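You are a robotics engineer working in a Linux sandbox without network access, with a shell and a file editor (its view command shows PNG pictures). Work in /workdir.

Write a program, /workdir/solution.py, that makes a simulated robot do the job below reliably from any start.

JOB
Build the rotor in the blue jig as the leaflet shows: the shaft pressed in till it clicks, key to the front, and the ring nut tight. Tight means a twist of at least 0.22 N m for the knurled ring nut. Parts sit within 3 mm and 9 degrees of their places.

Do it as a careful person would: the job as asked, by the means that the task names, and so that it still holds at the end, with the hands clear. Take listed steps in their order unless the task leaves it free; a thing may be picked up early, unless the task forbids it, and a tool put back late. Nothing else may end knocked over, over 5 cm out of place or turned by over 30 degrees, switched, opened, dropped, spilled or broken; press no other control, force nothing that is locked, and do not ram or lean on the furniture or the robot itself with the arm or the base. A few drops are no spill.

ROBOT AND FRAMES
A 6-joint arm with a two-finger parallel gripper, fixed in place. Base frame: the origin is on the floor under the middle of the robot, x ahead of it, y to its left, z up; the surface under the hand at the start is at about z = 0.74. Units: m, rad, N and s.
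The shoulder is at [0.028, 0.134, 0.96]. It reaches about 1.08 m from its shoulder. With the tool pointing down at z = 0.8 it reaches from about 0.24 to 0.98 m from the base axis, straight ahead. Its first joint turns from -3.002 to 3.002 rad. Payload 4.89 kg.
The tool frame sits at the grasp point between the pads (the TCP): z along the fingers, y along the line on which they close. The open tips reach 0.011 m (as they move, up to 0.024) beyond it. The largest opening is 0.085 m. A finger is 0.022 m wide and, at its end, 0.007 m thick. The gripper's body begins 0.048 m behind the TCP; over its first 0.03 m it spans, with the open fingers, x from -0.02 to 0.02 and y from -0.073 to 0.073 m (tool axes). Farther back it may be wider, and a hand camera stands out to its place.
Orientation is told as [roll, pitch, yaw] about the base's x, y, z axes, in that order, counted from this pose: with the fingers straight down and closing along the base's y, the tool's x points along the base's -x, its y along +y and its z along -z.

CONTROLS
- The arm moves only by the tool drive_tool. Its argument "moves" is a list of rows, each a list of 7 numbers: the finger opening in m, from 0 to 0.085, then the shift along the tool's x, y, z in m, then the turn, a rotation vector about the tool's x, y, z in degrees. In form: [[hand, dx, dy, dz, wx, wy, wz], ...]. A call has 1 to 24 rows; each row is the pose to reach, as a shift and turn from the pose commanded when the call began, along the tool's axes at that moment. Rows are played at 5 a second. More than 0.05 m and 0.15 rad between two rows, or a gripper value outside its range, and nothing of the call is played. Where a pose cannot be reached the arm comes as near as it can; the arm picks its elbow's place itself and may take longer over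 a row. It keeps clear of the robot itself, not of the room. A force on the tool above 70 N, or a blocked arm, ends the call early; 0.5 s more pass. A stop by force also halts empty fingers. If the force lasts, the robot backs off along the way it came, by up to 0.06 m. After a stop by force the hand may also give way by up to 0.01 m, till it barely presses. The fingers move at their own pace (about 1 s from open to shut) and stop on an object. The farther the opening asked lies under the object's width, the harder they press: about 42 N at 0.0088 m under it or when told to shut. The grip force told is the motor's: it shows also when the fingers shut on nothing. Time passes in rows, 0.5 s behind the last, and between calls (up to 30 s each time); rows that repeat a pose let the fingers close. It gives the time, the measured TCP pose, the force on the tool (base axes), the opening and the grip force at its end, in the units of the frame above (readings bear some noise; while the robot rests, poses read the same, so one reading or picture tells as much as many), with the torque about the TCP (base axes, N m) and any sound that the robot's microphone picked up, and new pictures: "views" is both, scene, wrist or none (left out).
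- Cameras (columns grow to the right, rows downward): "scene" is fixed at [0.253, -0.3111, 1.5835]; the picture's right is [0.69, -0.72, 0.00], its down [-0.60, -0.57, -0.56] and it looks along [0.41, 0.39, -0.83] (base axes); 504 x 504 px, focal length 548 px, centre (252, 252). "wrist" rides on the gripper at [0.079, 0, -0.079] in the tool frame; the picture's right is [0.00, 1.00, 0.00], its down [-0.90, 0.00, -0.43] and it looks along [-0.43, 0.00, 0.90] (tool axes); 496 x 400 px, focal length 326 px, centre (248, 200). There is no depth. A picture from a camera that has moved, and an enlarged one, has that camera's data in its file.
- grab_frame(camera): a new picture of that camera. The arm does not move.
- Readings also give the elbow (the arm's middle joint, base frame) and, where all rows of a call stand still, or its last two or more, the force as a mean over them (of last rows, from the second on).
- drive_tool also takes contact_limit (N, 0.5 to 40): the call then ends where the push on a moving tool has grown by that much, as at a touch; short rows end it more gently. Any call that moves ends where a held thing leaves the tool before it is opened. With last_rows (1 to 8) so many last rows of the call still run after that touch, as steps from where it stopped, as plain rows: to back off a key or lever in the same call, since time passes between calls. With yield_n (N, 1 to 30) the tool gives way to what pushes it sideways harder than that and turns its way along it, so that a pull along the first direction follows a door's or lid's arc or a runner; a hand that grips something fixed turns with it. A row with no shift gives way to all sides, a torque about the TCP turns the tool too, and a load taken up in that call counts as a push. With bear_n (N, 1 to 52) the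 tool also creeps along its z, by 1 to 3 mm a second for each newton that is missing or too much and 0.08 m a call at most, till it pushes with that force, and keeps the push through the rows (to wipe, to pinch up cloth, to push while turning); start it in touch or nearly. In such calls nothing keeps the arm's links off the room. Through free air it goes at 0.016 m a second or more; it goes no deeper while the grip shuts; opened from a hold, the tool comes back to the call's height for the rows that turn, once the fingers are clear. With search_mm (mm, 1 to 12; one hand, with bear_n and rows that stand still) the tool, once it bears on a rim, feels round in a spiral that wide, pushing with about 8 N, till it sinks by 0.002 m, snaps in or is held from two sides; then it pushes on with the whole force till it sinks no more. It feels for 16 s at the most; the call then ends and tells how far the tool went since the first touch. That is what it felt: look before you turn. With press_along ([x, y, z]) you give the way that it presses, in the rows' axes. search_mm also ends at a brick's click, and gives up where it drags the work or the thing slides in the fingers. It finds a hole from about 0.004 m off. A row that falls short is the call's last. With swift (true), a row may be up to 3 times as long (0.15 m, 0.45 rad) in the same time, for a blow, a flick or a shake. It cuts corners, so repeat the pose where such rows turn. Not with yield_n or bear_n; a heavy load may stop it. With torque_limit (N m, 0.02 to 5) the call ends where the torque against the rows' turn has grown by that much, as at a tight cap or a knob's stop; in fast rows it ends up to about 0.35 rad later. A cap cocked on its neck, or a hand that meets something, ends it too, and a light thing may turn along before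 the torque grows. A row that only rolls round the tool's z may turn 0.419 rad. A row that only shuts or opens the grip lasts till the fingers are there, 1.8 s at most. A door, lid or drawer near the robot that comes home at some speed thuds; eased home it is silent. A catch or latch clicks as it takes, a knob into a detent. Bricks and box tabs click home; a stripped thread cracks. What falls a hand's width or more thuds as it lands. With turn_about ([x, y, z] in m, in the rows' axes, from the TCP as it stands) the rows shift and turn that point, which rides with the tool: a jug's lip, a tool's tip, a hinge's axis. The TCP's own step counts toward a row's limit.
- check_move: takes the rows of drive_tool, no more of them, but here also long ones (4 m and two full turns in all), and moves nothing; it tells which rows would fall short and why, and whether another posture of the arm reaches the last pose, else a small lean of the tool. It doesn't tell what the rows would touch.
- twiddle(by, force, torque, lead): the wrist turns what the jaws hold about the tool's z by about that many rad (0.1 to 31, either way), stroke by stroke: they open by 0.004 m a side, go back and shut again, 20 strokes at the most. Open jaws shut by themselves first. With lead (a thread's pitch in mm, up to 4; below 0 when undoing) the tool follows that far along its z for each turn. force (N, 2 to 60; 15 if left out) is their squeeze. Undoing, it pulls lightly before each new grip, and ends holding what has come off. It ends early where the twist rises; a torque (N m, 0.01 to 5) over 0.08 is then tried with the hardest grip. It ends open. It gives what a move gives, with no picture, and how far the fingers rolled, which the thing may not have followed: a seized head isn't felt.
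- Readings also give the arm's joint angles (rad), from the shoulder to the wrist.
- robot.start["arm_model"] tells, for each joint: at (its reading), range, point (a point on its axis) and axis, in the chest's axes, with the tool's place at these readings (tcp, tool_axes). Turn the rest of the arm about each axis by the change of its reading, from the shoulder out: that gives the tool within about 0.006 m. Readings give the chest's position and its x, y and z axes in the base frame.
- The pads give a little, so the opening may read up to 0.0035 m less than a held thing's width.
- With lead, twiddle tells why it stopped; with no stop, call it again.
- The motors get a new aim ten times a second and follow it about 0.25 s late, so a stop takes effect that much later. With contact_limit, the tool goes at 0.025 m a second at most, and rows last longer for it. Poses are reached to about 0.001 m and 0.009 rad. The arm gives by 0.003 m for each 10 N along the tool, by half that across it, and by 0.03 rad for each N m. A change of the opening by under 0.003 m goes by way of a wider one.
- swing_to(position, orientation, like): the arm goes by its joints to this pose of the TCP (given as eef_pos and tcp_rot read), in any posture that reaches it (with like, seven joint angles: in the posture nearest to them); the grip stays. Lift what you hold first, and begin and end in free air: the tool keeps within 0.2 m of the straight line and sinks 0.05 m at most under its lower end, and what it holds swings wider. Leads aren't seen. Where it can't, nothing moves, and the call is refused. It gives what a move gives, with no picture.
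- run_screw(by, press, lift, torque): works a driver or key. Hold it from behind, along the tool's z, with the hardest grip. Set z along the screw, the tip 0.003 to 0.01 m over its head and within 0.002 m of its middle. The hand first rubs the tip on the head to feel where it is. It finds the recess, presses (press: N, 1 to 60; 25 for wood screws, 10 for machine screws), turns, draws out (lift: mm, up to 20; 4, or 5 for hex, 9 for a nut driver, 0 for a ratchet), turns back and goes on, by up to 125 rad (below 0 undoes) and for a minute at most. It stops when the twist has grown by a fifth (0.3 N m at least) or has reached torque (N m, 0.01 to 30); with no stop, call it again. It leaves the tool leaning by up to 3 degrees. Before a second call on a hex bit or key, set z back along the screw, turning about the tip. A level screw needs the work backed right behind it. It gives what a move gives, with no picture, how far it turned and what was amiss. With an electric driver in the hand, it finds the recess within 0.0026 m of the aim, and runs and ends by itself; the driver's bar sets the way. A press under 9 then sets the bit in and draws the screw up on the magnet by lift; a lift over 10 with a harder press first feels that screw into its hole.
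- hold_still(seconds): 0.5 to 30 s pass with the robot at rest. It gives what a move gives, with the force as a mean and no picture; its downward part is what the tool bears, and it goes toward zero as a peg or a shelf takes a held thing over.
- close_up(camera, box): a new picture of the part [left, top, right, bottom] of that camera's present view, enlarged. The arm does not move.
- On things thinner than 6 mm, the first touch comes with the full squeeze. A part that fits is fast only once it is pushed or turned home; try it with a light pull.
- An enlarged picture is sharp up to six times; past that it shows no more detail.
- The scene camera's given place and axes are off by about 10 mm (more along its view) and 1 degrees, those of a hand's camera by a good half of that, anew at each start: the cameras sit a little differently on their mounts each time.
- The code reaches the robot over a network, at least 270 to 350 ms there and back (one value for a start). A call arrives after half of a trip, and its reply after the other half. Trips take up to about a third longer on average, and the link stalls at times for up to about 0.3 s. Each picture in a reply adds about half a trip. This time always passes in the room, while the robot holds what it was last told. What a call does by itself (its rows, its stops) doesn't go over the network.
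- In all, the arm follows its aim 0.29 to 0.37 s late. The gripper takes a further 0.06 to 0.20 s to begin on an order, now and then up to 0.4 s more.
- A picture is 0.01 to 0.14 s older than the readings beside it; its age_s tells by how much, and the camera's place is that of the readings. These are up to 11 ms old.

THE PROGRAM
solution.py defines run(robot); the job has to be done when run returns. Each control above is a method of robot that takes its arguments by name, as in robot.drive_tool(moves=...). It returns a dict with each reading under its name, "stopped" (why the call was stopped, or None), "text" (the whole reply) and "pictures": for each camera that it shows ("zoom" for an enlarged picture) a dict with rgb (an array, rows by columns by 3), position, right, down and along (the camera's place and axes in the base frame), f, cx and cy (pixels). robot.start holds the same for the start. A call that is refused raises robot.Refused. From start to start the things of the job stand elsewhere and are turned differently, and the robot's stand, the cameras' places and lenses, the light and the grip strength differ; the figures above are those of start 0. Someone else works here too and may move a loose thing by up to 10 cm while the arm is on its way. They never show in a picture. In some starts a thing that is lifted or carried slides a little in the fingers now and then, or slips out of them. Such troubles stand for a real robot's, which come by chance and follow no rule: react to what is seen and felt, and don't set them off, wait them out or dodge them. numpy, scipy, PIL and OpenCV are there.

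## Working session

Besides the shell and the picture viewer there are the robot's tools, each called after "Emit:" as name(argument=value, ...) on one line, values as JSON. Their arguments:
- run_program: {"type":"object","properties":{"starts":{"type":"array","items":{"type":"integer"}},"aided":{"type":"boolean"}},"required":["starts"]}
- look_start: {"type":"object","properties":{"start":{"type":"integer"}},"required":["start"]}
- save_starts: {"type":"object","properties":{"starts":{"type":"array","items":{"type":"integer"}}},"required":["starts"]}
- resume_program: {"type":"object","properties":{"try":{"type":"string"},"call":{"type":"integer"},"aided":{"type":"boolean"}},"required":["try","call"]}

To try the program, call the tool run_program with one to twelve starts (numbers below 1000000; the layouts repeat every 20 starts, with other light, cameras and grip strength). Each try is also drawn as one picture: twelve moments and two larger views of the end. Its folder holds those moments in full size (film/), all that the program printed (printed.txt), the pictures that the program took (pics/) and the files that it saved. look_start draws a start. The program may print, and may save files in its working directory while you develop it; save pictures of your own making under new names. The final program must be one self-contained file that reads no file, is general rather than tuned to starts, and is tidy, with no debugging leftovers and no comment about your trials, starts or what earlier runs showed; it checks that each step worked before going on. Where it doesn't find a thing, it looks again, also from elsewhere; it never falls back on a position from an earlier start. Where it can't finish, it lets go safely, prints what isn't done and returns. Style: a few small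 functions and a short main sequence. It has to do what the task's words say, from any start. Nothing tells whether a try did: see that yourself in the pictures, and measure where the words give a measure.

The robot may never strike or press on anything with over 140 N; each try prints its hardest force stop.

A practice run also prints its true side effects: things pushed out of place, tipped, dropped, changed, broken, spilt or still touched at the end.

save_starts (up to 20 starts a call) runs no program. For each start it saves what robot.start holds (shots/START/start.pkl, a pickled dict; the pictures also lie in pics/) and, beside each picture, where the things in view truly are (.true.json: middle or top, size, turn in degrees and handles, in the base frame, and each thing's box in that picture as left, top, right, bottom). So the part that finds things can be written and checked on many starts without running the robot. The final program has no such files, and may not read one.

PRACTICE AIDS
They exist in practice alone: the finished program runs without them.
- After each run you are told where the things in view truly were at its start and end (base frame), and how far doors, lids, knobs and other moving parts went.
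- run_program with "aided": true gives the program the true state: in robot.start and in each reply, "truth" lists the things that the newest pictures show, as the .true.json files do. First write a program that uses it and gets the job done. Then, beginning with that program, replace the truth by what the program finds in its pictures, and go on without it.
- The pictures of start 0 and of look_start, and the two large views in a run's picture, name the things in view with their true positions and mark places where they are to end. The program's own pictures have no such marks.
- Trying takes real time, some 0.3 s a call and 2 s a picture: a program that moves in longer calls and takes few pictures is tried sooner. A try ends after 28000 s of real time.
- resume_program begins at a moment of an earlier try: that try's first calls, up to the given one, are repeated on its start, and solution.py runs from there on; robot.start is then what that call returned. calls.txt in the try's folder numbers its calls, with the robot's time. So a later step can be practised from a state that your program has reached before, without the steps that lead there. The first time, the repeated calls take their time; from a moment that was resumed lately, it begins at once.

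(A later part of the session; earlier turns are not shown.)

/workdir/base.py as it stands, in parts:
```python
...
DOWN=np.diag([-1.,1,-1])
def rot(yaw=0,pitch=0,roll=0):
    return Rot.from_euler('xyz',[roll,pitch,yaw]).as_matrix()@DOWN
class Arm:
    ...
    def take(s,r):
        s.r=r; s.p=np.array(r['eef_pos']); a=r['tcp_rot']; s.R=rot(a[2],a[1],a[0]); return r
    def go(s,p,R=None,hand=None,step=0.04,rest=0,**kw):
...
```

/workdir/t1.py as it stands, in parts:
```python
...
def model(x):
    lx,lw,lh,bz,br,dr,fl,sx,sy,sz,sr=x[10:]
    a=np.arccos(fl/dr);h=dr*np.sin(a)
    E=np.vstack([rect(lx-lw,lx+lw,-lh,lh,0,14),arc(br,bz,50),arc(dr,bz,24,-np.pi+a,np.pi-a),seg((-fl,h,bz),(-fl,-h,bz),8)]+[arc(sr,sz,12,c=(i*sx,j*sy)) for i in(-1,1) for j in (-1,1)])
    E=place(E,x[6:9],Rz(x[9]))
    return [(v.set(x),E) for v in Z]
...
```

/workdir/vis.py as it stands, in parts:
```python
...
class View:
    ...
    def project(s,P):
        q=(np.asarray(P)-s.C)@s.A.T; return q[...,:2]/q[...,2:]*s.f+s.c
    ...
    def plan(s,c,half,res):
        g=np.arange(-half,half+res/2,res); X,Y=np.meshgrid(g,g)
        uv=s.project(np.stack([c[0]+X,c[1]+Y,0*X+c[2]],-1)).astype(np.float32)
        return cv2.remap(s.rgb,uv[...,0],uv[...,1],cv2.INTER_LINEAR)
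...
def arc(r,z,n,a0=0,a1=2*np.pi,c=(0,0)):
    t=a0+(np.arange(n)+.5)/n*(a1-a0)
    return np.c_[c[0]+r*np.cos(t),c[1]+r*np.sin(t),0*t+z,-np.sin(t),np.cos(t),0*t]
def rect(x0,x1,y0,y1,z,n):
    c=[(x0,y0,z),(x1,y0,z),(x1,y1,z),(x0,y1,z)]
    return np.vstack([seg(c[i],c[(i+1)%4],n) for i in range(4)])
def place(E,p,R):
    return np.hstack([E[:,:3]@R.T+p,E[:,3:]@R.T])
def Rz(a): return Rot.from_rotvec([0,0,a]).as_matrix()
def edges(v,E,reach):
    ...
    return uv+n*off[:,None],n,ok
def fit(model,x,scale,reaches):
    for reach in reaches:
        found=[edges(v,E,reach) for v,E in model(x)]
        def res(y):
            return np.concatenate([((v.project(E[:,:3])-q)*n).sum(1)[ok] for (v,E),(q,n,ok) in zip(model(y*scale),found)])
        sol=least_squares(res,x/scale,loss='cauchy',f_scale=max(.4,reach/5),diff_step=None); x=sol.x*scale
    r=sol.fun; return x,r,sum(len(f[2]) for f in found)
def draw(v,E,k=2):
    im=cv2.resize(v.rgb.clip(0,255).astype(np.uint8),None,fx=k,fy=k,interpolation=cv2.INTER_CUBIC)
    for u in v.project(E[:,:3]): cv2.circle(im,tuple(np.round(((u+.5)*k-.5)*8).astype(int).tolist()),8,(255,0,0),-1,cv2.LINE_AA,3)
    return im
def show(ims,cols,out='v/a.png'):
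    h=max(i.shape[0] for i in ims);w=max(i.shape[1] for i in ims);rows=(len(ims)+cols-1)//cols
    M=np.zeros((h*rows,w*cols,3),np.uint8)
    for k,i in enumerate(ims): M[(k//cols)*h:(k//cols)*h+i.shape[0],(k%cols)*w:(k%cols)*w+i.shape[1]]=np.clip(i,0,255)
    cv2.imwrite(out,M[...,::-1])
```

View /workdir/v/a.png

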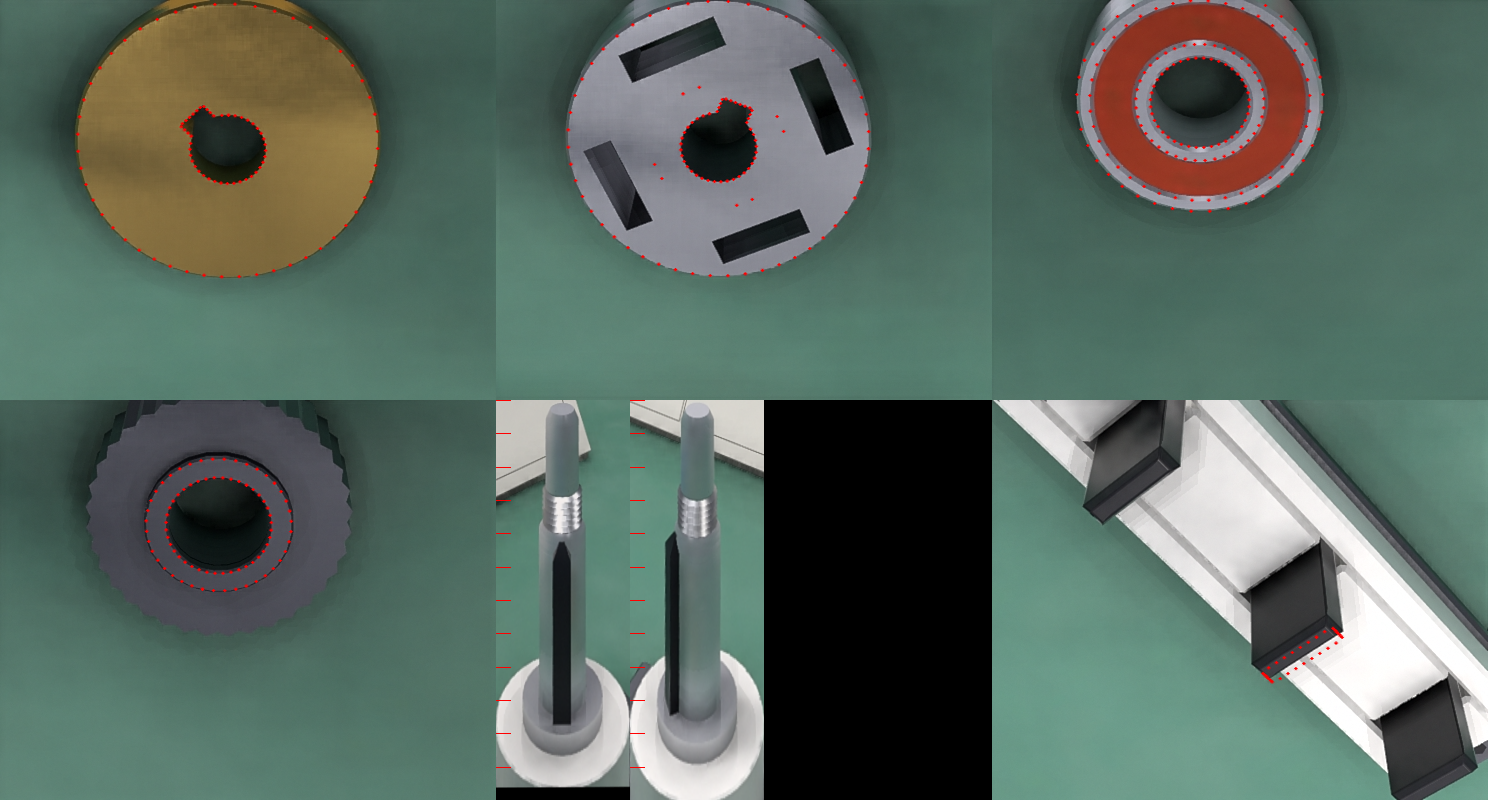

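```bash
cd /workdir; cat > t3.py <<'E'
from vis import *
import re
np.set_printoptions(precision=3,suppress=True,linewidth=150)
m=np.load('v/m1.npy')[:6]
L=pickle.load(open('runs/003_start0/log.pkl','rb'))
V=[View(l[2],m) for l in L]
def pack(x): return [(V[1],np.vstack([place(rect(x[0]*.001,x[1]*.001,-x[2]*.001,x[2]*.001,0,6),[.554268,.044334,.758],Rz(-3.52524+k*np.pi/2)) for k in range(4)]))]
x,r,n=fit(pack,np.array([17.5,23.5,9.5]),np.ones(3),[6,4,3,2]);print('pack',x,r.std(),len(r),n)
def bear(x): return [(V[2],place(np.vstack([arc(q*.001,0,40) for q in x[2:]]),[x[0]*.001,x[1]*.001,.748],np.eye(3)))]
x,r,n=fit(bear,np.array([658.4,-254.1,11.1,7.2]),np.ones(4),[4,3,2]);print('b',x,r.std(),len(r),n)
M=np.array([[0,1,0],[-.90345,0,-.42868],[-.42868,0,.90345]])
z=None;A=[];B=[]
for l in open('runs/005_start0/printed.txt'):
    if l.startswith('  z'): z=[np.array(q.split(),float) for q in re.findall(r'\[([^\]]*)\]',l)[:3]]
    if l.startswith('  h'):
        p=np.array(eval(re.findall(r'\[[^\]]*\]',l)[0]))
        R=np.array([z[1],np.cross(z[2],z[1]),z[2]]).T@M
        print(1000*(z[0]-R@[.0787,0,-.0787]-p),p,np.degrees(np.arctan2(-R[1,0],-R[0,0])).round())
for s in range(20):
    d=pickle.load(open(f'shots/{s}/start.pkl','rb'));v=View(d['pictures']['wrist']);R=v.A0.T@M
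    print(s,1000*(v.C0-R@[.0787,0,-.0787]-d['eef_pos']),1000*(np.array(d['arm_model']['tcp'])+d['chest position']-d['eef_pos']))
E
python3 t3.py
```

```text
pack [  18.267 -855.156   83.577] 0.8250144767690583 10 96
b [ 658.256 -254.073   11.509    6.768] 0.06174564348209385 77 80
[ 0.703 -0.292 -0.404] [0.672 0.04  0.864] -0.0
[ 0.693 -0.291 -0.307] [0.672 0.04  0.864] -0.0
[ 0.693 -0.282 -0.307] [0.672 0.04  0.864] -0.0
[ 0.475 -0.609  0.275] [ 0.708 -0.042  0.924] -0.0
[ 0.458 -0.49  -0.543] [ 0.708 -0.042  0.924] -0.0
[ 0.458 -0.488 -0.543] [ 0.708 -0.042  0.924] -0.0
[ 0.799 -0.192 -0.693] [0.709 0.123 0.924] -0.0
[ 0.761 -0.627 -0.755] [0.79  0.04  0.898] 0.0
[ 0.499 -0.345 -0.485] [0.632 0.041 0.873] -0.0
[ 0.146 -0.631 -0.496] [0.62  0.004 0.899] -80.0
[ 0.087 -0.627 -0.595] [0.62  0.004 0.899] -80.0
[ 0.087 -0.627 -0.595] [0.62  0.004 0.899] -80.0
[ 0.469 -0.469 -0.705] [0.748 0.028 0.9  ] -80.0
[ 0.344 -0.392 -0.55 ] [0.678 0.039 0.89 ] -150.0
[ 0.674 -0.638  0.045] [0.696 0.04  0.892] 176.0
[ 0.467 -0.338 -0.441] [0.696 0.04  0.893] 176.0
[ 0.335 -0.175 -0.358] [0.695 0.039 0.893] 176.0
[ 0.307 -0.159 -0.436] [0.696 0.038 0.893] 176.0
0 [ 0.799 -0.411 -0.8  ] [ 0.2  0.1 -0.1]
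1 [2.187 0.921 0.288] [-0.3  0.  -0.1]
2 [2.287 0.5   0.088] [0.1 0.1 0. ]
3 [1.647 0.834 0.648] [-0.  -0.3  0.2]
4 [ 2.593 -0.01   0.394] [ 0.1 -0.1 -0.1]
5 [ 2.327 -0.757  0.328] [ 0.  -0.3 -0.1]
6 [ 2.417 -0.447  0.518] [ 0.3  0.  -0.2]
7 [2.493 0.14  0.294] [ 0.  -0.3 -0.3]
8 [1.47  0.612 0.171] [ 0.  -0.2 -0.3]
9 [ 2.54  -0.308  0.341] [-0.1  0.1  0.2]
10 [2.452 0.112 0.854] [-0.2  0.1  0.1]
11 [ 1.427 -0.964  0.228] [ 0.  -0.4 -0.1]
12 [ 2.084 -0.785  0.385] [-0.4 -0.  -0. ]
13 [ 1.668 -0.429  0.469] [0. 0. 0.]
14 [1.967 0.704 0.168] [-0.2 -0.2  0.1]
15 [2.403 0.351 0.605] [ 0.   0.  -0.2]
16 [ 1.375 -0.061  0.677] [ 0.  -0.2 -0.1]
17 [ 1.334 -0.187  0.235] [ 0.1 -0.1 -0.2]
18 [ 1.885 -0.277 -0.413] [-0.2 -0.2 -0.1]
19 [2.51  0.496 0.612] [ 0.  -0.4  0.1]
```

```bash
cd /workdir; python3 - <<'E'
import re
s=open('vis.py').read()
i=s.index('def fit(');j=s.index('def draw')
s=s[:i]+'''def fit(model,x,scale,reaches):
    x0=x=np.array(x,float); scale=np.array(scale,float)*10
    for reach in reaches:
        found=[edges(v,E,reach) for v,E in model(x)]
        def res(y):
            return np.concatenate([((v.project(E[:,:3])-q)*n).sum(1)[ok] for (v,E),(q,n,ok) in zip(model(y),found)])
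        r=res(x); J=np.array([(res(x+1e-3*d)-r)*1e3 for d in np.diag(scale)]).T
        d=np.zeros(len(x))
        for k in range(8):
            w=1/(1+((r+J@d)/(reach/(1.5+k)+.2))**2)
            d=-np.linalg.solve(J.T*w@J+np.eye(len(x)),J.T@(w*r)+(x-x0)/scale)
        x=x+d*scale
    return x,res(x),sum(len(f[2]) for f in found)
'''+s[j:]
open('vis.py','w').write(s)
E
cat > t3.py <<'E'
from vis import *
np.set_printoptions(precision=3,suppress=True,linewidth=150)
m=np.load('v/m1.npy')[:6]
L=pickle.load(open('runs/003_start0/log.pkl','rb'))
V=[View(l[2],m) for l in L]
def pack(x): return [(V[1],np.vstack([place(rect(x[0]*.001,x[1]*.001,-x[2]*.001,x[2]*.001,0,6),[.554268,.044334,.758],Rz(-3.52524+k*np.pi/2)) for k in range(4)]))]
x,r,n=fit(pack,np.array([17.5,23.5,9.5]),np.ones(3),[8,6,4,3,2]);print('pack',x,r.std(),len(r),n)
L=pickle.load(open('runs/004_start0/log.pkl','rb'))
for l in L[-5:]:
    print(l[0])
ims=[np.asarray(l[2]['rgb'])[180:400,100:400] for l in L[-5:]]
show([cv2.resize(i,None,fx=1.5,fy=1.5) for i in ims],3)
E
python3 t3.py
cat base.py > solution.py; cat >> solution.py <<'E'
def run(robot):
    a=Arm(robot)
    P=np.array([0.55,0.15,0.80])
    a.go(P+[0,0,.1],rot(0))
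    for w in (0.085,0.066,0.058,0.034,0.018,0.002):
        a.go([P[0],P[1],0.775],rot(0),hand=w,rest=4)
        r=a.go([P[0],P[1],0.745],rot(0),contact_limit=4)
        print(r['text'].split('joint')[0].replace('\n',' | '), r['text'].split('\n')[-1])
        r=a.take(robot.hold_still(seconds=1)); print('   ',r['eef_pos'],r['mean force'])
    a.go(P+[0,0,.1],rot(0),hand=0.085)
    print('dead reckoning')
    cur=a.p.copy(); rng=np.random.default_rng(0)
    for k in range(16):
        d=rng.normal(size=3)*(.03 if k<6 else .0005)
        e=DOWN.T@d
        r=a.take(robot.drive_tool(moves=[[0.085,*(e*j/3).tolist(),0,0,0] for j in (1,2,3)])); cur+=d; p1=a.p
        r=a.take(robot.hold_still(seconds=1))
        print(np.round(d*1000,1),np.round((p1-cur)*1000,1),np.round((a.p-cur)*1000,1),r['tcp_rot'])
E
```

```text
pack [18.68  19.989  8.738] 0.6535346755211884 25 96
[ 0.74  -0.174  0.951]
[ 0.74  -0.174  0.951]
[ 0.74  -0.174  0.951]
[ 0.74  -0.174  0.951]
[ 0.74  -0.174  0.951]
```

Emit:
run_program(starts=[0], aided=true)

```text
start 0: the program ran to its end; ended at 96 s after 52 calls; force stops 0; side effects: none; picture: runs/006_start0/film.png
truly, at the start (base frame, m): end ring middle [0.645, 0.215, 0.744], turned -46.0 degrees; lamination pack middle [0.555, 0.045, 0.749], turned -112.0 degrees; lamination pack middle [0.601, 0.34, 0.749], turned 101.0 degrees; end ring middle [0.594, -0.064, 0.744], turned 15.0 degrees; magnet block middle [0.74, -0.108, 0.761], turned -90.0 degrees; magnet block middle [0.74, -0.153, 0.761], turned -90.0 degrees; magnet block middle [0.74, -0.198, 0.761], turned -90.0 degrees; magnet block middle [0.74, -0.243, 0.761], turned -90.0 degrees; ball bearing middle [0.659, -0.254, 0.744], turned 132.0 degrees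; rotor shaft middle [0.76, 0.21, 0.803], turned -50.0 degrees; knurled ring nut middle [0.512, -0.181, 0.746], turned 84.0 degrees
truly, at the end (base frame, m): end ring middle [0.645, 0.215, 0.744], turned -46.0 degrees; lamination pack middle [0.555, 0.045, 0.749], turned -112.0 degrees; lamination pack middle [0.601, 0.34, 0.749], turned 101.0 degrees; end ring middle [0.594, -0.064, 0.744], turned 15.0 degrees; magnet block middle [0.74, -0.108, 0.761], turned -90.0 degrees; magnet block middle [0.74, -0.153, 0.761], turned -90.0 degrees; magnet block middle [0.74, -0.198, 0.761], turned -90.0 degrees; magnet block middle [0.74, -0.243, 0.761], turned -90.0 degrees; ball bearing middle [0.659, -0.254, 0.744], turned 132.0 degrees; rotor shaft middle [0.76, 0.21, 0.803], turned -50.0 degrees; knurled ring nut middle [0.512, -0.181, 0.746], turned 84.0 degrees
ed by as much as was asked; the commanded pose now lies on the row's line, as far along as the tool got t 30.0
t: 30.0 | eef_pos: [0.55, 0.1499, 0.7642] | tcp_rot: [0.0, 0.001, 0.0] | force: [0.2, -0.6, 0.6] | moment: [0.03, -0.02, -0.02] | grip_width: 0.0184 | grasp_force: 0.1 |  stopped in row 1: the force on the tool changed by as much as was asked; the commanded pose now lies on the row's line, as far along as the tool got
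    [0.55, 0.1499, 0.7642] [0.42, -0.11, 0.36]
go [0.55  0.15  0.775] err mm [ 0.4  0.8 -0.7] deg [0.   0.06 0.  ] F [-0.9, 0.3, 0.2] w 0.0024 None t 33.9
go [0.55  0.15  0.745] err mm [ 0.   0.  19.1] deg [0.   0.06 0.  ] F [-1.0, -0.2, 1.0] w 0.0024 stopped in row 1: the force on the tool changed by as much as was asked; the commanded pose now lies on the row's line, as far along as the tool got t 35.7
t: 35.7 | eef_pos: [0.55, 0.15, 0.7641] | tcp_rot: [0.0, 0.001, 0.0] | force: [-1.0, -0.2, 1.0] | moment: [0.0, 0.01, -0.02] | grip_width: 0.0024 | grasp_force: 0.1 |  stopped in row 1: the force on the tool changed by as much as was asked; the commanded pose now lies on the row's line, as far along as the tool got
    [0.55, 0.15, 0.7641] [-0.22, 0.28, 0.31]
go [0.55 0.15 0.9 ] err mm [-0.5  1.  -0.1] deg [-0.23 -0.11 -0.  ] F [-0.4, 0.4, 1.1] w 0.085 None t 39.4
dead reckoning
[ 3.8 -4.  19.2] [ 0.  -0.5  0.4] [ 0.  -0.4  0.3] [-0.002, -0.004, 0.0]
[  3.1 -16.1  10.8] [ 0.4 -0.5 -0.3] [ 0.4 -0.4 -0.4] [-0.002, -0.004, 0.0]
[ 39.1  28.4 -21.1] [-0.3 -0.6 -0.2] [-0.4 -0.6 -0.1] [-0.002, -0.004, 0.0]
[-38.  -18.7   1.2] [ 0.3 -0.8 -0.6] [ 0.4 -0.7 -0.5] [-0.002, -0.004, 0.0]
[-69.8  -6.6 -37.4] [ 0.3 -1.  -0.6] [ 0.3 -0.9 -0.6] [-0.002, -0.004, 0.0]
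[-22.  -16.3  -9.5] [ 0.3 -1.1 -0.7] [ 0.3 -0.9 -0.7] [-0.002, -0.004, 0.0]
[ 0.2  0.5 -0.1] [ 0.8 -0.5 -0.7] [ 0.8 -0.5 -0.7] [-0.002, -0.004, 0.0]
[ 0.7 -0.3  0.2] [ 0.9 -1.1 -0.9] [ 0.9 -1.1 -0.9] [-0.002, -0.004, 0.0]
[ 0.5  0.  -0.4] [ 0.4 -1.1 -0.6] [ 0.4 -1.1 -0.6] [-0.002, -0.004, 0.0]
[-0.5 -0.2  0.1] [ 0.9 -0.9 -0.7] [ 0.9 -0.9 -0.7] [-0.002, -0.004, 0.0]
[-0.5 -0.1 -0.1] [ 1.4 -0.8 -0.6] [ 1.4 -0.8 -0.6] [-0.002, -0.004, 0.0]
[0.3 0.1 0.2] [ 1.1 -0.9 -0.8] [ 1.1 -0.9 -0.8] [-0.002, -0.004, 0.0]
[-0.3 -0.1  0.4] [ 0.1 -0.7 -0.2] [ 0.1 -0.7 -0.2] [-0.002, -0.004, 0.0]
[ 0.7 -0.6  0.8] [ 0.3 -1.  -0.7] [ 0.2 -1.  -0.7] [-0.002, -0.004, 0.0]
[0.7 0.4 0.1] [ 0.2 -0.4 -1.2] [ 0.2 -0.4 -1.2] [-0.002, -0.004, 0.0]
[-0.2  0.7  1. ] [ 0.4 -1.3 -1. ] [ 0.4 -1.3 -1. ] [-0.002, -0.004, 0.0]
```

```bash
cd /workdir; d=$(ls -d runs/* | tail -1); grep -v '^go' $d/printed.txt | head -12 | cut -c1-330
```

```text
t: 6.9 | eef_pos: [0.5503, 0.1511, 0.751] | tcp_rot: [0.0, 0.0, 0.0] | force: [0.5, -0.1, 0.9] | moment: [-0.01, -0.02, 0.0] | grip_width: 0.0854 | grasp_force: 0.1 |  stopped in row 1: the force on the tool changed by as much as was asked; the commanded pose now lies on the row's line, as far along as the tool got
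    [0.5502, 0.1511, 0.751] [0.45, -0.06, 0.51]
t: 12.9 | eef_pos: [0.5502, 0.1498, 0.7573] | tcp_rot: [0.0, 0.0, 0.0] | force: [-0.9, -0.5, 1.9] | moment: [-0.03, -0.04, 0.04] | grip_width: 0.0663 | grasp_force: 0.2 |  stopped in row 1: the force on the tool changed by as much as was asked; the commanded pose now lies on the row's line, as far along as the tool got
    [0.5502, 0.1498, 0.7573] [0.09, 0.14, 0.49]
t: 18.7 | eef_pos: [0.5501, 0.1498, 0.7592] | tcp_rot: [0.0, 0.001, 0.0] | force: [-0.6, -0.4, 0.5] | moment: [-0.02, -0.03, 0.01] | grip_width: 0.0584 | grasp_force: 0.1 |  stopped in row 1: the force on the tool changed by as much as was asked; the commanded pose now lies on the row's line, as far along as the tool got
    [0.5501, 0.1498, 0.7592] [0.29, -0.1, 0.62]
t: 24.4 | eef_pos: [0.55, 0.1499, 0.7631] | tcp_rot: [0.0, 0.001, 0.0] | force: [0.2, 0.2, 0.8] | moment: [0.0, 0.01, 0.01] | grip_width: 0.0346 | grasp_force: 0.0 |  stopped in row 1: the force on the tool changed by as much as was asked; the commanded pose now lies on the row's line, as far along as the tool got
    [0.55, 0.1499, 0.7631] [0.2, -0.17, 0.42]
t: 30.0 | eef_pos: [0.55, 0.1499, 0.7642] | tcp_rot: [0.0, 0.001, 0.0] | force: [0.2, -0.6, 0.6] | moment: [0.03, -0.02, -0.02] | grip_width: 0.0184 | grasp_force: 0.1 |  stopped in row 1: the force on the tool changed by as much as was asked; the commanded pose now lies on the row's line, as far along as the tool got
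    [0.55, 0.1499, 0.7642] [0.42, -0.11, 0.36]
t: 35.7 | eef_pos: [0.55, 0.15, 0.7641] | tcp_rot: [0.0, 0.001, 0.0] | force: [-1.0, -0.2, 1.0] | moment: [0.0, 0.01, -0.02] | grip_width: 0.0024 | grasp_force: 0.1 |  stopped in row 1: the force on the tool changed by as much as was asked; the commanded pose now lies on the row's line, as far along as the tool got
    [0.55, 0.15, 0.7641] [-0.22, 0.28, 0.31]
```

```bash
cd /workdir; cat > t3.py <<'E'
from vis import *
np.set_printoptions(precision=3,suppress=True,linewidth=150)
m=np.load('v/m1.npy')[:6]
L=pickle.load(open('runs/003_start0/log.pkl','rb'))
V=[View(l[2],m) for l in L]
def pack(x): return [(V[1],np.vstack([place(rect(x[0]*.001,x[1]*.001,-x[2]*.001,x[2]*.001,0,6),[.554268,.044334,.758],Rz(-3.52524+np.pi/4+k*np.pi/2)) for k in range(4)]))]
x,r,n=fit(pack,np.array([17.5,23.5,9.5]),np.ones(3),[8,6,4,3,2]);print('pack',x,r.std(),len(r),n)
import json
ims=[]
for s in range(20):
    d=pickle.load(open(f'shots/{s}/start.pkl','rb'));v=View(d['pictures']['scene'])
    sh=[t for t in json.load(open(f'shots/{s}/pics/000_scene.true.json'))['things'] if t['name']=='rotor shaft'][0]['centre']
    ims.append(v.plan([sh[0]-.05,sh[1]-.19,.745],.48,.0027).transpose(1,0,2)[::-1,::-1][40:-60])
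show(ims,5)
E
python3 t3.py
```

```text
pack [18.061 23.721  9.288] 0.1479249596074118 96 96
```

View /workdir/v/a.png

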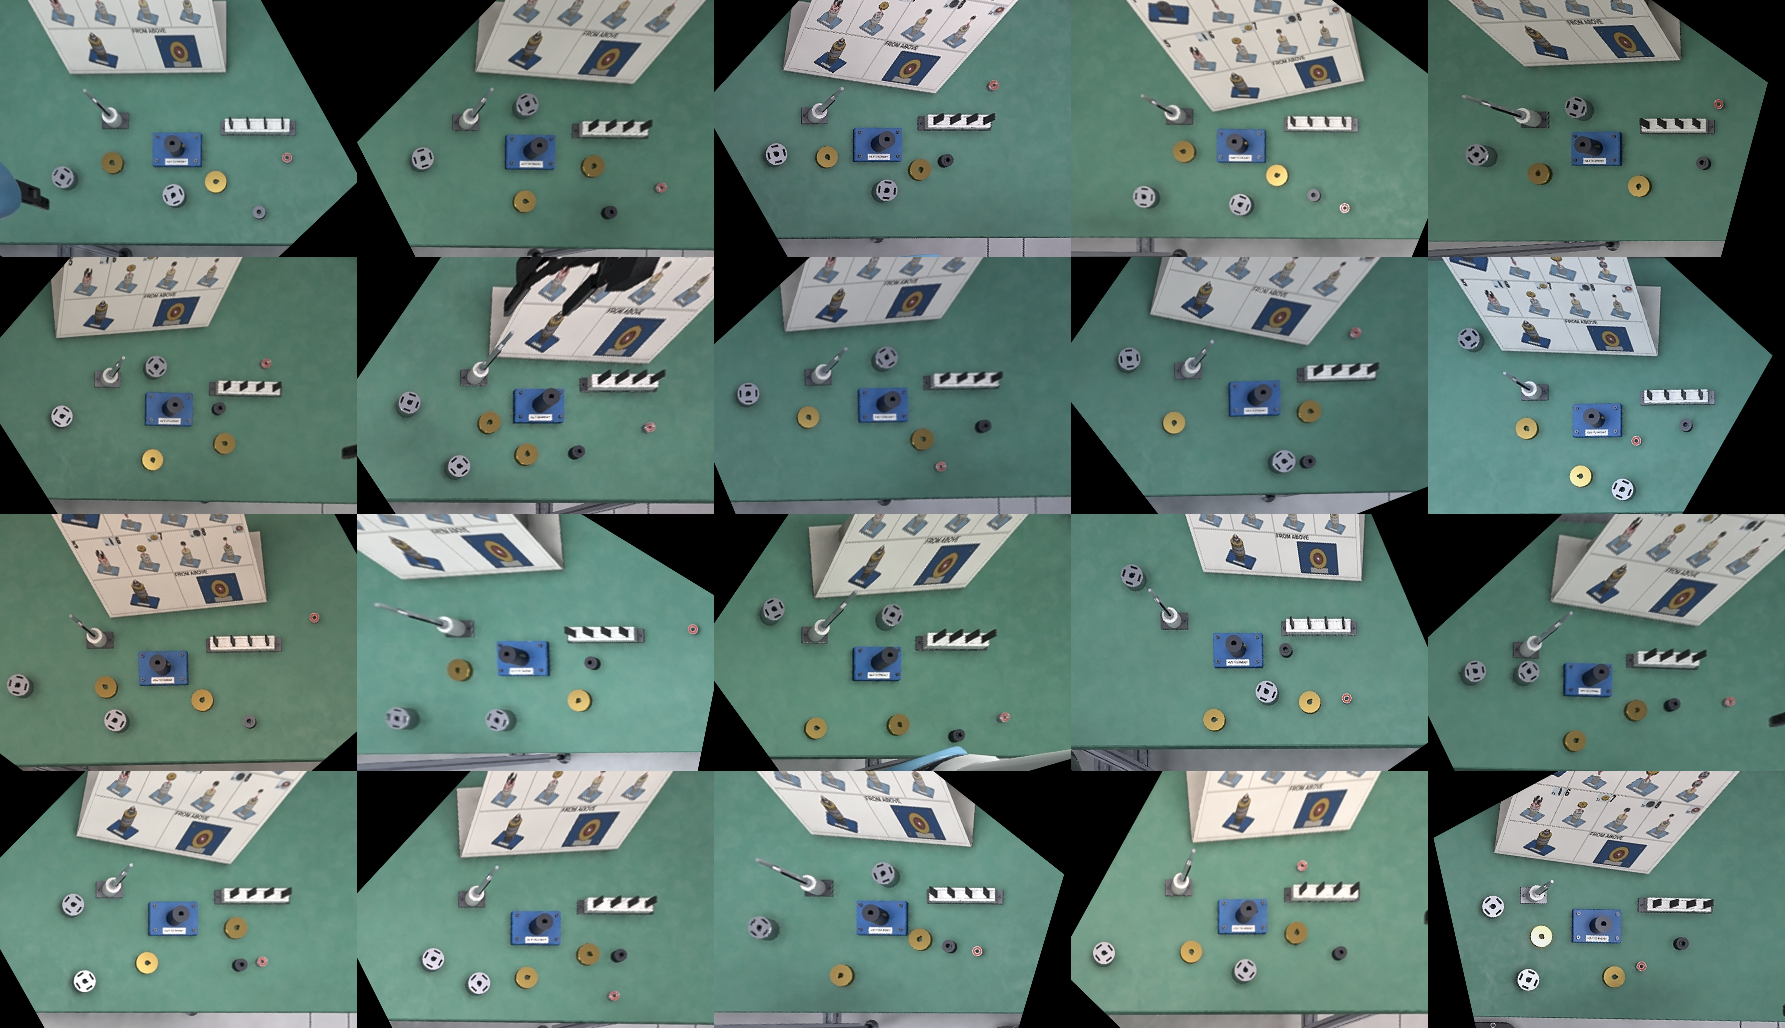

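```bash
cd /workdir; mkdir -p src; cat > src/a_core.py <<'E'
"""Build the rotor in the blue jig: shaft, end ring, two packs, four magnets, end ring, nut, bearing.

Every part is found with the hand camera by fitting its edges, measured again in the fingers,
lowered under a force limit, and checked in a picture before the next one is fetched.
Poses are 4 x 4 matrices in the base frame. A part's own frame sits in the middle of its top face,
x toward its key; the hand's frame sits at the TCP, z up along the fingers, x away from the camera.
"""
from collections import namedtuple

import cv2
import numpy as np
from numpy.linalg import inv, norm
from scipy.ndimage import gaussian_filter1d
from scipy.spatial.transform import Rotation

MM = 0.001
DEG = np.pi / 180
TABLE = 0.74
OPEN = 0.085
TOOL_AXES = np.diag([-1.0, 1.0, -1.0])


class Unfinished(Exception):
    """A step that could not be done."""


# ---------------------------------------------------------------- geometry

def at(x=0.0, y=0.0, z=0.0, roll=0.0, pitch=0.0, yaw=0.0):
    pose = np.eye(4)
    pose[:3, :3] = Rotation.from_euler("xyz", [roll, pitch, yaw]).as_matrix()
    pose[:3, 3] = x, y, z
    return pose


def coords(pose):
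    return np.r_[pose[:3, 3], Rotation.from_matrix(pose[:3, :3]).as_euler("xyz")]


def wrap(angle, period=2 * np.pi):
    return (angle + period / 2) % period - period / 2


def lean(pose):
    return np.arccos(np.clip(pose[2, 2], -1, 1))


def put(pose, edges):
    """Edges are rows of a point and its tangent; this moves them by a pose."""
    return np.hstack([edges[:, :3] @ pose[:3, :3].T + pose[:3, 3], edges[:, 3:] @ pose[:3, :3].T])


def line(a, b, n):
    a, b = np.array(a) * MM, np.array(b) * MM
    points = a + (b - a) * np.linspace(0.1, 0.9, n)[:, None]
    return np.hstack([points, np.tile((b - a) / norm(b - a), (n, 1))])


def chain(corners, n):
    return np.vstack([line(a, b, n) for a, b in zip(corners, corners[1:])])


def rectangle(x0, x1, half, z, n):
    return chain([(x0, -half, z), (x1, -half, z), (x1, half, z), (x0, half, z), (x0, -half, z)], n)


def circle(radius, z, n, start=0, end=360):
    t = (start + (np.arange(n) + 0.5) / n * (end - start)) * DEG
    return np.c_[radius * MM * np.cos(t), radius * MM * np.sin(t), z * MM + 0 * t, -np.sin(t), np.cos(t), 0 * t]


# ---------------------------------------------------------------- the parts (edge models in mm)

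KEYED_DISC = np.vstack([circle(28.25, 0, 40), circle(7.15, 0, 22, 30, 330),
                        chain([(6.5, -2.95, 0), (9.72, -2.95, 0), (9.72, 2.95, 0), (6.5, 2.95, 0)], 5)])
SLOT = rectangle(18.12, 23.8, 9.32, 0, 4)
SLOT_RADIUS = 0.02096
SLOT_ANGLES = np.array([-135, 135, -45, 45]) * DEG
JIG_EDGES = np.vstack(
    [put(at(z=-0.0276), rectangle(26, 42, 30, 0, 10)), circle(22, 0, 36), circle(7.2, 0, 16, 52, 308),
     line((4.7, -5.4, 0), (4.7, 5.4, 0), 6)]
    + [put(at(x, y), circle(2.2, -25, 8)) for x in (-0.032, 0.032) for y in (-0.052, 0.052)])
JIG_HEIGHT = 0.036

Part = namedtuple("Part", "name width height grip edges period")
RING = Part("end ring", 0.058, 0.008, 0.0068, KEYED_DISC, 2 * np.pi)
PACK = Part("lamination pack", 0.058, 0.018, 0.013,
            np.vstack([KEYED_DISC] + [put(at(yaw=a), SLOT) for a in SLOT_ANGLES]), 2 * np.pi)
NUT = Part("ring nut", 0.034, 0.013, 0.0115,
           np.vstack([circle(9.1, 0, 30), circle(6.6, 0, 30), circle(16.6, -1, 30)]), 0)
BEARING = Part("ball bearing", 0.026, 0.008, 0.0068,
               np.vstack([circle(11.54, 0, 40), circle(6.79, 0, 30), circle(5.18, 0, 20)]), 0)
MAGNET = Part("magnet", 0.018, 0.035, 0.014, None, np.pi)
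SHAFT = Part("shaft", 0.010, 0.111, 0.022, None, 2 * np.pi)


# ---------------------------------------------------------------- pictures and edge fitting

class View:
    """A picture with its camera; mount corrects the camera's given place and axes."""

    def __init__(self, picture, mount=np.zeros(6)):
        self.rgb = np.asarray(picture["rgb"], np.float32)
        self.f = picture["f"]
        self.centre = np.array([picture["cx"], picture["cy"]]) - 0.5
        u, _, vt = np.linalg.svd(np.array([picture["right"], picture["down"], picture["along"]]).T)
        self.given = at(*picture["position"])
        self.given[:3, :3] = u @ vt
        self.mounted(mount)

    def mounted(self, mount):
        pose = self.given @ at(*mount)
        self.eye, self.axes = pose[:3, 3], pose[:3, :3]
        return self

    def project(self, points):
        q = (np.asarray(points) - self.eye) @ self.axes
        return q[..., :2] / np.maximum(q[..., 2:], 1e-3) * self.f + self.centre

    def on_level(self, points, z):
        """Where the rays through these points meet the height z."""
        ray = points - self.eye
        return (self.eye + ray * (z - self.eye[2]) / ray[..., 2:])[..., :2]

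    def sample(self, pixels, border=cv2.BORDER_REPLICATE):
        pixels = pixels.astype(np.float32)
        return cv2.remap(self.rgb, pixels[..., 0], pixels[..., 1], cv2.INTER_LINEAR, borderMode=border)

    def plan(self, middle, cells, cell, border=cv2.BORDER_REPLICATE):
        """The picture as seen from straight above: columns along x, rows along y."""
        x, y = np.meshgrid(*[np.arange(-cells, cells + 1) * cell] * 2)
        return self.sample(self.project(np.dstack([x, y, 0 * x]) + middle), border)


def match(view, model, guesses, span, cell=0.4 * MM):
    """The guess, shifted level by up to span, whose edges lie best on the picture's; and its score."""
    middle = guesses[0][:3, 3]
    outlines = []
    for guess in guesses:
        edges = put(guess, model(guess))
        points = view.on_level(edges[:, :3], middle[2])
        along = view.on_level(edges[:, :3] + 1e-4 * edges[:, 3:], middle[2]) - points
        bins = np.round(np.arctan2(along[:, 1], along[:, 0]) / (np.pi / 8)).astype(int) % 8
        outlines.append((np.round((points - middle[:2]) / cell).astype(int), bins))
    n = int(span / cell)
    cells = n + max(abs(points).max() for points, _ in outlines) + 1
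    plan = cv2.GaussianBlur(np.log(view.plan(middle, cells, cell) + 20), (0, 0), 1.0)
    gx, gy = cv2.Sobel(plan, -1, 1, 0) / 8, cv2.Sobel(plan, -1, 0, 1) / 8
    across = np.array([norm(np.cos(a) * gy - np.sin(a) * gx, axis=2) for a in np.arange(8) * np.pi / 8])
    strength = across ** 3 / (across.max(0) ** 2 + 1e-9) / (across.max(0) + 0.04)
    best = -1, None
    for guess, (points, bins) in zip(guesses, outlines):
        score = sum(strength[k, j - n:j + n + 1, i - n:i + n + 1] for (i, j), k in zip(points + cells, bins))
        j, i = np.unravel_index(score.argmax(), score.shape)
        if score[j, i] / len(bins) > best[0]:
            best = score[j, i] / len(bins), at((i - n) * cell, (j - n) * cell) @ guess
    return best[1], best[0]


def trace(view, edges, reach):
    """For each model point, the strongest picture edge within reach pixels: place, normal, found."""
    pixels = view.project(edges[:, :3])
    along = view.project(edges[:, :3] + 1e-4 * edges[:, 3:]) - pixels
    along /= norm(along, axis=1)[:, None] + 1e-12
    normal = along[:, ::-1] * [1, -1]
    steps = np.arange(-reach - 2, reach + 2.1, 0.5)
    ray = pixels[:, None] + steps[:, None] * normal[:, None]
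    profile = np.mean([view.sample(ray + k * along[:, None]) for k in (-1.5, 0, 1.5)], axis=0)
    slope = 2 * norm(gaussian_filter1d(profile, 1.5, axis=1, order=1), axis=2)
    peak = slope[:, 4:-4].argmax(1) + 4
    a, b, c = (slope[np.arange(len(edges)), peak + k] for k in (-1, 0, 1))
    inside = ((ray > 0) & (ray < np.array(view.rgb.shape[1::-1]) - 1)).all((1, 2))
    offset = steps[peak] + 0.25 * (a - c) / np.minimum(a - 2 * b + c, -1e-6)
    return pixels + normal * offset[:, None], normal, inside & (b >= a) & (b >= c) & (b > 2.5)


def misfit(scene, x, traces):
    return np.concatenate([((view.project(edges[:, :3]) - place) * normal).sum(1)[found]
                           for (view, edges), (place, normal, found) in zip(scene(x), traces)])


def solve(scene, x, prior, spread, traces, tolerance):
    """One robust Gauss-Newton step for the parameters x of scene(x), a list of (view, edges)."""
    r = misfit(scene, x, traces)
    jacobian = np.array([(misfit(scene, x + 1e-3 * d, traces) - r) * 1e3 for d in np.diag(spread)]).T
    step = np.zeros(len(x))
    for k in range(8):
        weight = 1 / (1 + ((r + jacobian @ step) / (tolerance / (1.5 + k) + 0.2)) ** 2)
        step = -np.linalg.solve(jacobian.T * weight @ jacobian + np.eye(len(x)),
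                                jacobian.T @ (weight * r) + (x - prior) / spread)
    return x + step * spread


def fit(scene, x, spread, reaches=(6, 4, 3, 2)):
    """Fit x to the pictures' edges; also gives the share of model points that lie on an edge."""
    prior, spread = x, np.array(spread)
    for reach in reaches:
        traces = [trace(view, edges, reach) for view, edges in scene(x)]
        x = solve(scene, x, prior, spread, traces, reach)
    return x, np.sum(abs(misfit(scene, x, traces)) < 1) / sum(len(t[2]) for t in traces)


FIXED = 1e-6
LYING = [5 * MM, 5 * MM, FIXED, FIXED, FIXED, 5 * DEG]
LEVEL = [5 * MM, 5 * MM, 5 * MM, FIXED, FIXED, 5 * DEG]
FREE = [5 * MM, 5 * MM, 5 * MM, 5 * DEG, 5 * DEG, 5 * DEG]


def locate(view, model, guesses, span, spread):
    """The pose of a model in a picture, and the share of its edges that the picture bears out."""
    rough, _ = match(view, model, guesses, span)
    edges = model(rough)
    x, share = fit(lambda x: [(view, put(rough @ at(*x), edges))], np.zeros(6), spread)
    return rough @ at(*x), share
E
cat > dev.py <<'E'
import json,glob,pickle,sys,time
from PIL import Image
exec(''.join(open(f).read() for f in sorted(glob.glob('/workdir/src/*.py'))))
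np.set_printoptions(precision=3,suppress=True,linewidth=160)
def pic(path):
    d=json.load(open(path[:-4]+'.json')); d['rgb']=np.array(Image.open(path).convert('RGB')); return d
def draw(v,E,k=1):
    im=cv2.resize(v.rgb.clip(0,255).astype(np.uint8),None,fx=k,fy=k,interpolation=cv2.INTER_CUBIC)
    for u in v.project(E[:,:3]): cv2.circle(im,tuple(np.round(((u+.5)*k-.5)*8).astype(int).tolist()),8,(255,0,0),-1,cv2.LINE_AA,3)
    return im
def show(ims,cols,out='v/a.png',scale=1):
    if scale!=1: ims=[cv2.resize(np.clip(i,0,255).astype(np.uint8),None,fx=scale,fy=scale,interpolation=cv2.INTER_AREA) for i in ims]
    h=max(i.shape[0] for i in ims);w=max(i.shape[1] for i in ims);rows=(len(ims)+cols-1)//cols
    M=np.zeros((h*rows,w*cols,3),np.uint8)
    for k,i in enumerate(ims): M[(k//cols)*h:(k//cols)*h+i.shape[0],(k%cols)*w:(k%cols)*w+i.shape[1]]=np.clip(i,0,255)
    cv2.imwrite(out,M[...,::-1])
def fmt(p): return str(np.round(coords(p)/np.r_[[MM]*3,[DEG]*3],2).tolist())
E
cat > t4.py <<'E'
from dev import *
m=np.load('v/m1.npy')[:6]*[1,1,1,-1,-1,-1]
L=pickle.load(open('runs/003_start0/log.pkl','rb'))
V=[View(l[2],m) for l in L]
for v,p,c in [(V[0],RING,(.65,.21)),(V[1],PACK,(.56,.04)),(V[2],BEARING,(.655,-.25)),(V[3],NUT,(.51,-.185)),(V[1],RING,(.56,.04)),(V[0],PACK,(.65,.21)),(V[3],BEARING,(.51,-.185))]:
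    t=time.time();G=[at(*c,.7405+p.height,yaw=a) for a in np.arange(0,p.period+.01,4*DEG)]
    T,s=locate(v,lambda g:p.edges,G,.012,LYING);print(p.name,fmt(T),s,match(v,lambda g:p.edges,G,.012)[1],time.time()-t)
L=pickle.load(open('runs/005_start0/log.pkl','rb'))
for l in L[::3]:
    t=time.time();G=[at(.68,.04,.776+z,yaw=np.pi+a) for a in (-.02,0,.02) for z in (0,-.006,.006,-.012,.012)]
    T,s=locate(View(l[2]),lambda g:JIG_EDGES,G,.025,FREE);print(fmt(T),s,time.time()-t)
E
python3 t4.py
```

```text
end ring [644.16, 214.8, 748.5, -0.0, -0.0, -136.32] 0.935064935064935 0.8449817133971484 0.3814971446990967
lamination pack [554.03, 44.35, 758.5, 0.0, -0.0, 157.95] 0.9787234042553191 0.8346176960999946 0.5505733489990234
ball bearing [657.96, -254.06, 748.5, 0.0, 0.0, 0.01] 0.7666666666666667 0.889939501848014 0.04736614227294922
ring nut [511.93, -180.94, 753.5, 0.0, 0.0, 0.01] 0.7 0.7252538956384201 0.06008625030517578
end ring [557.58, 42.71, 748.5, -0.0, 0.0, 146.67] 0.23376623376623376 0.5236459789914838 0.33744287490844727
lamination pack [639.53, 215.66, 758.5, 0.0, 0.0, -134.15] 0.1702127659574468 0.3673440357595231 0.5418355464935303
ball bearing [514.26, -181.04, 748.5, -0.0, -0.0, -0.0] 0.35555555555555557 0.58218816751535 0.0483241081237793
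[676.0, 35.57, 765.87, 0.21, -0.02, 179.81] 1.0 0.3083610534667969
[676.16, 35.23, 765.39, 0.19, -0.04, 179.83] 1.0 0.2694382667541504
[675.8, 35.53, 766.17, 0.26, 0.01, 179.79] 1.0 0.2576749324798584
[675.19, 42.83, 765.37, 0.13, -0.3, 179.79] 0.9384615384615385 0.22993230819702148
[675.3, 43.31, 766.09, 0.14, -0.37, 179.77] 0.8692307692307693 0.22003889083862305
[684.78, 43.74, 766.01, -0.28, -0.25, 179.78] 0.9461538461538461 0.222517728805542
```

```bash
cd /workdir; cat > t4.py <<'E'
from dev import *
m=np.load('v/m1.npy')[:6]*[1,1,1,-1,-1,-1]
L=pickle.load(open('runs/004_start0/log.pkl','rb'))
V=[View(l[2],m) for l in L]
def sides(eye,r,z0,z1,n):
    a=np.arctan2(eye[1],eye[0])
    return np.vstack([put(at(yaw=a),line((0,s*r,z0),(0,s*r,z1),n)) for s in (-1,1)])
def scene(x):
    T=at(*x[:3]*MM,yaw=x[3]*DEG);tip,cz,cr,sz,sr,kx,kw,kz,kt,br,jr=x[4:];out=[]
    for i in (15,17,19,21):
        e=inv(T)@np.r_[V[i].eye,1];a=np.arctan2(e[1],e[0])/DEG
        E=[circle(tip,0,20),circle(cr,cz,24,a-110,a+110),circle(sr,sz,30,a-140,a+140),sides(e,br,-40,-80,8),sides(e,jr,-5,-22,5)]
        if i in(17,19): E+=[line((kx,-kw,cz),(kx,kw,cz),4),line((kx,kw,cz),(kx,kw,kz),10),line((kx,-kw,cz),(kx,-kw,kz),10),line((kx,kw,kz),(kx,.8,kt),3),line((kx,-kw,kz),(kx,-.8,kt),3)]
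        else: E+=[line((kx,-kw,cz),(kx,-kw,kz),10),line((6.5,kw,cz),(6.5,kw,kz),10)]
        out.append((V[i],put(T,np.vstack(E))))
    return out
x=np.array([760,209.7,857.5,-140,3.6,-88,12,-93,20,9.3,2.6,-44,-39,7,5])
x,s=fit(scene,x,np.ones(len(x))*3,(6,5,4,3,2,2));print(x,s)
ims=[draw(v,E,2)[:,250:750] for v,E in scene(x)]
show(ims,4)
E
python3 t4.py
```

```text
[ 759.979  209.724  857.223 -139.86     3.598  -91.009   12.04   -91.813   19.988   10.715    2.624  -39.487  -32.459    6.968    5.006] 0.766
```

View /workdir/v/a.png

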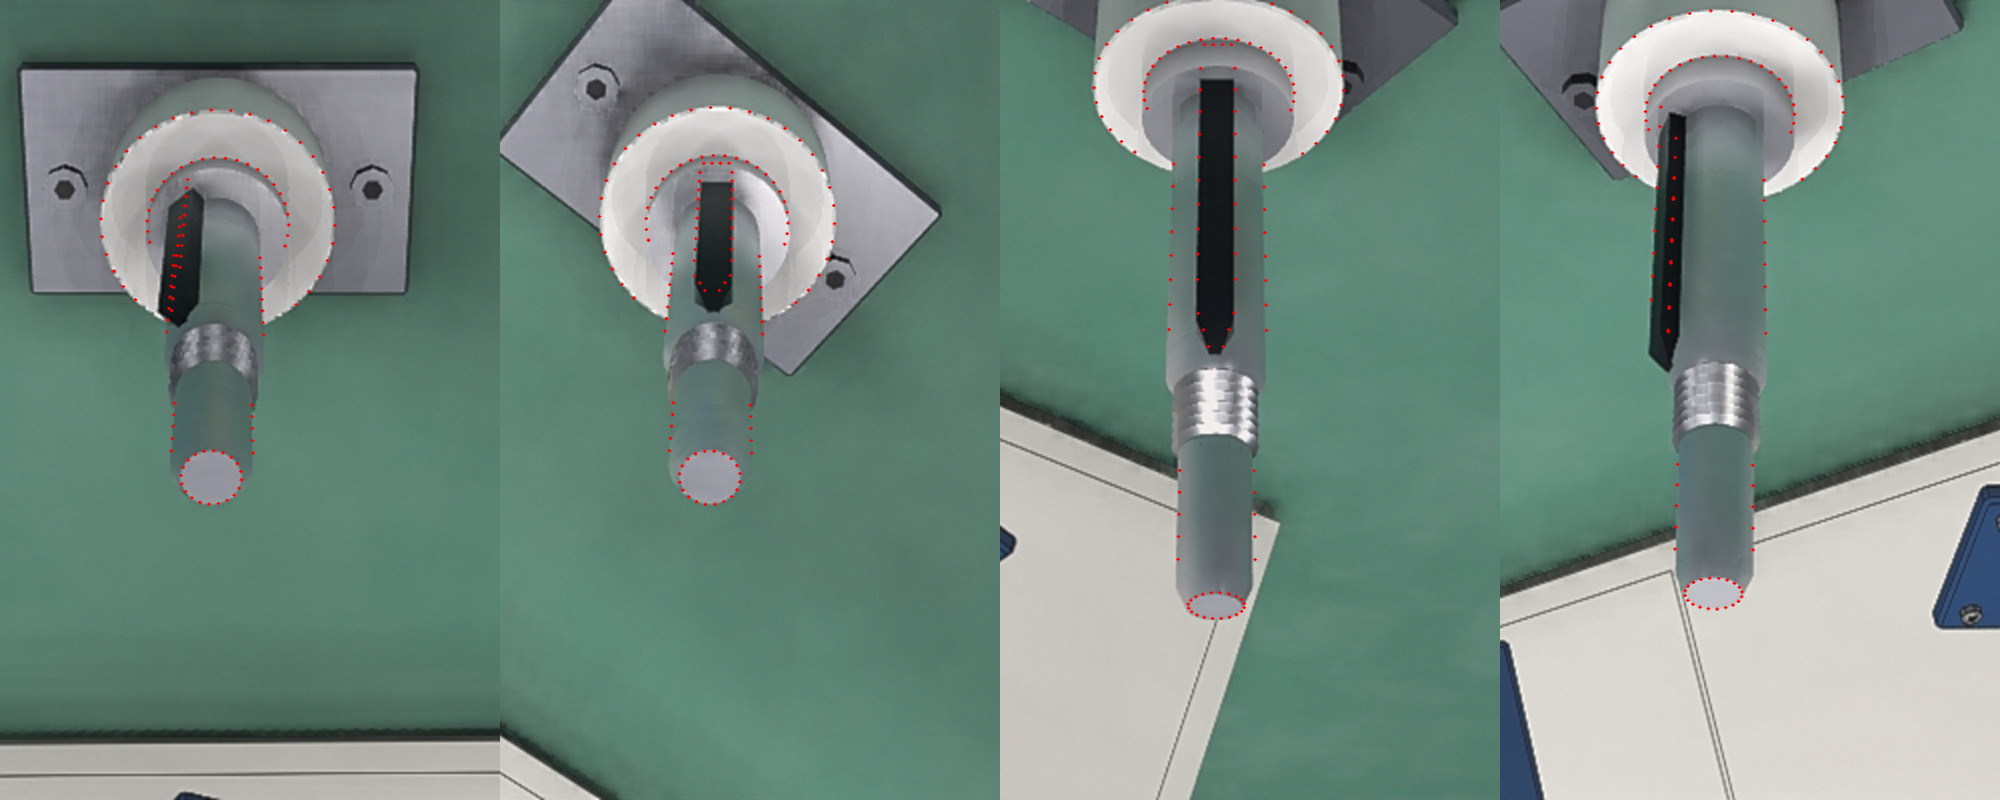

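```bash
cd /workdir; cat > t4.py <<'E'
from dev import *
m=np.load('v/m1.npy')[:6]*[1,1,1,-1,-1,-1]
L=pickle.load(open('runs/004_start0/log.pkl','rb'))
V=[View(l[2],m) for l in L]
def sides(eye,r,z0,z1,n):
    a=np.arctan2(eye[1],eye[0])
    return np.vstack([put(at(yaw=a),line((0,s*r,z0),(0,s*r,z1),n)) for s in (-1,1)])
def scene(x):
    T=at(*x[:3]*MM,yaw=x[3]*DEG);cz,cb,sz,kx,kw,kz,kt,kb,tw=x[4:];out=[]
    for i in (15,17,19,21):
        e=inv(T)@np.r_[V[i].eye,1];a=np.arctan2(e[1],e[0])/DEG
        E=[circle(3.6,0,20),circle(12,cz,24,a-110,a+110),circle(12,cb,24,a-80,a+80),circle(20,sz,30,a-140,a+140),sides(e,7,-40,-80,8),sides(e,5,-5,-22,5)]
        E+=[line((kx,-kw,kb),(kx,kw,kb),4)]
        if i in(17,19): E+=[line((kx,kw,cz),(kx,kw,kz),10),line((kx,-kw,cz),(kx,-kw,kz),10),line((kx,kw,kz),(kx,tw,kt),3),line((kx,-kw,kz),(kx,-tw,kt),3)]
        else: E+=[line((kx,kw,cz),(kx,kw,kz),10),line((6.5,-kw,cz),(6.5,-kw,kz),10),line((kx,kw,kz),(kx,tw,kt),3)]
        out.append((V[i],put(T,np.vstack(E))))
    return out
x=np.array([760,209.7,857.2,-140,-86.5,-91.5,-91.8,9.4,2.6,-42,-36,-86.3,.8])
x,s=fit(scene,x,np.ones(len(x))*1,(4,3,2,2));print(x,s)
ims=[draw(v,E,2)[:600,320:660] for v,E in scene(x)[1:]]
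def box(eye,c,w=2.5,l=9,h=35):
    from scipy.spatial import ConvexHull
    P=np.array([(i*(w-d),j*(l-d),z) for i in(-1,1) for j in(-1,1) for d,z in ((c,0),(0,-c),(0,c-h),(c,-h))])
    e=eye[:3]/MM; ray=P-e; q=(ray[:,:2]/ray[:,2:])
    H=P[ConvexHull(q).vertices]
    E=np.vstack([line(a,b,max(1,int(norm(a-b)/1.5))) for a,b in zip(H,np.roll(H,1,0))])
    return E[E[:,2]>-.015]
x0=np.array([740,-152.5,778.6,.8,2.5,9])
def sc(x):
    out=[]
    for i in (23,27,29):
        for d in (0,-45):
            T0=at(*(x0[:3]+[0,d,0])*MM,yaw=np.pi/2);e=inv(T0)@np.r_[V[i].eye,1]
            E=box(e,.8).copy(); 
            top=E[:,2]>-1e-6
            E[:,0]*=x[4]/2.5;E[:,1]*=x[5]/9
            out.append((V[i],put(at(*(x[:3]+[0,d,0])*MM,yaw=np.pi/2),E)))
    return out
x,s=fit(sc,x0,np.ones(6),(6,4,3,2));print(x,s)
ims+=[draw(v,E,2)[100:700,300:800] for v,E in sc(x)[2::2]]
show(ims,5,scale=.8)
E
python3 t4.py
```

```text
[ 759.969  209.718  857.258 -139.785  -85.167  -91.133  -91.827    9.22     2.654  -41.851  -35.86   -85.229    1.885] 0.8426229508196721
[ 740.181 -152.916  776.862    0.8      2.392    8.981] 0.8578431372549019
```

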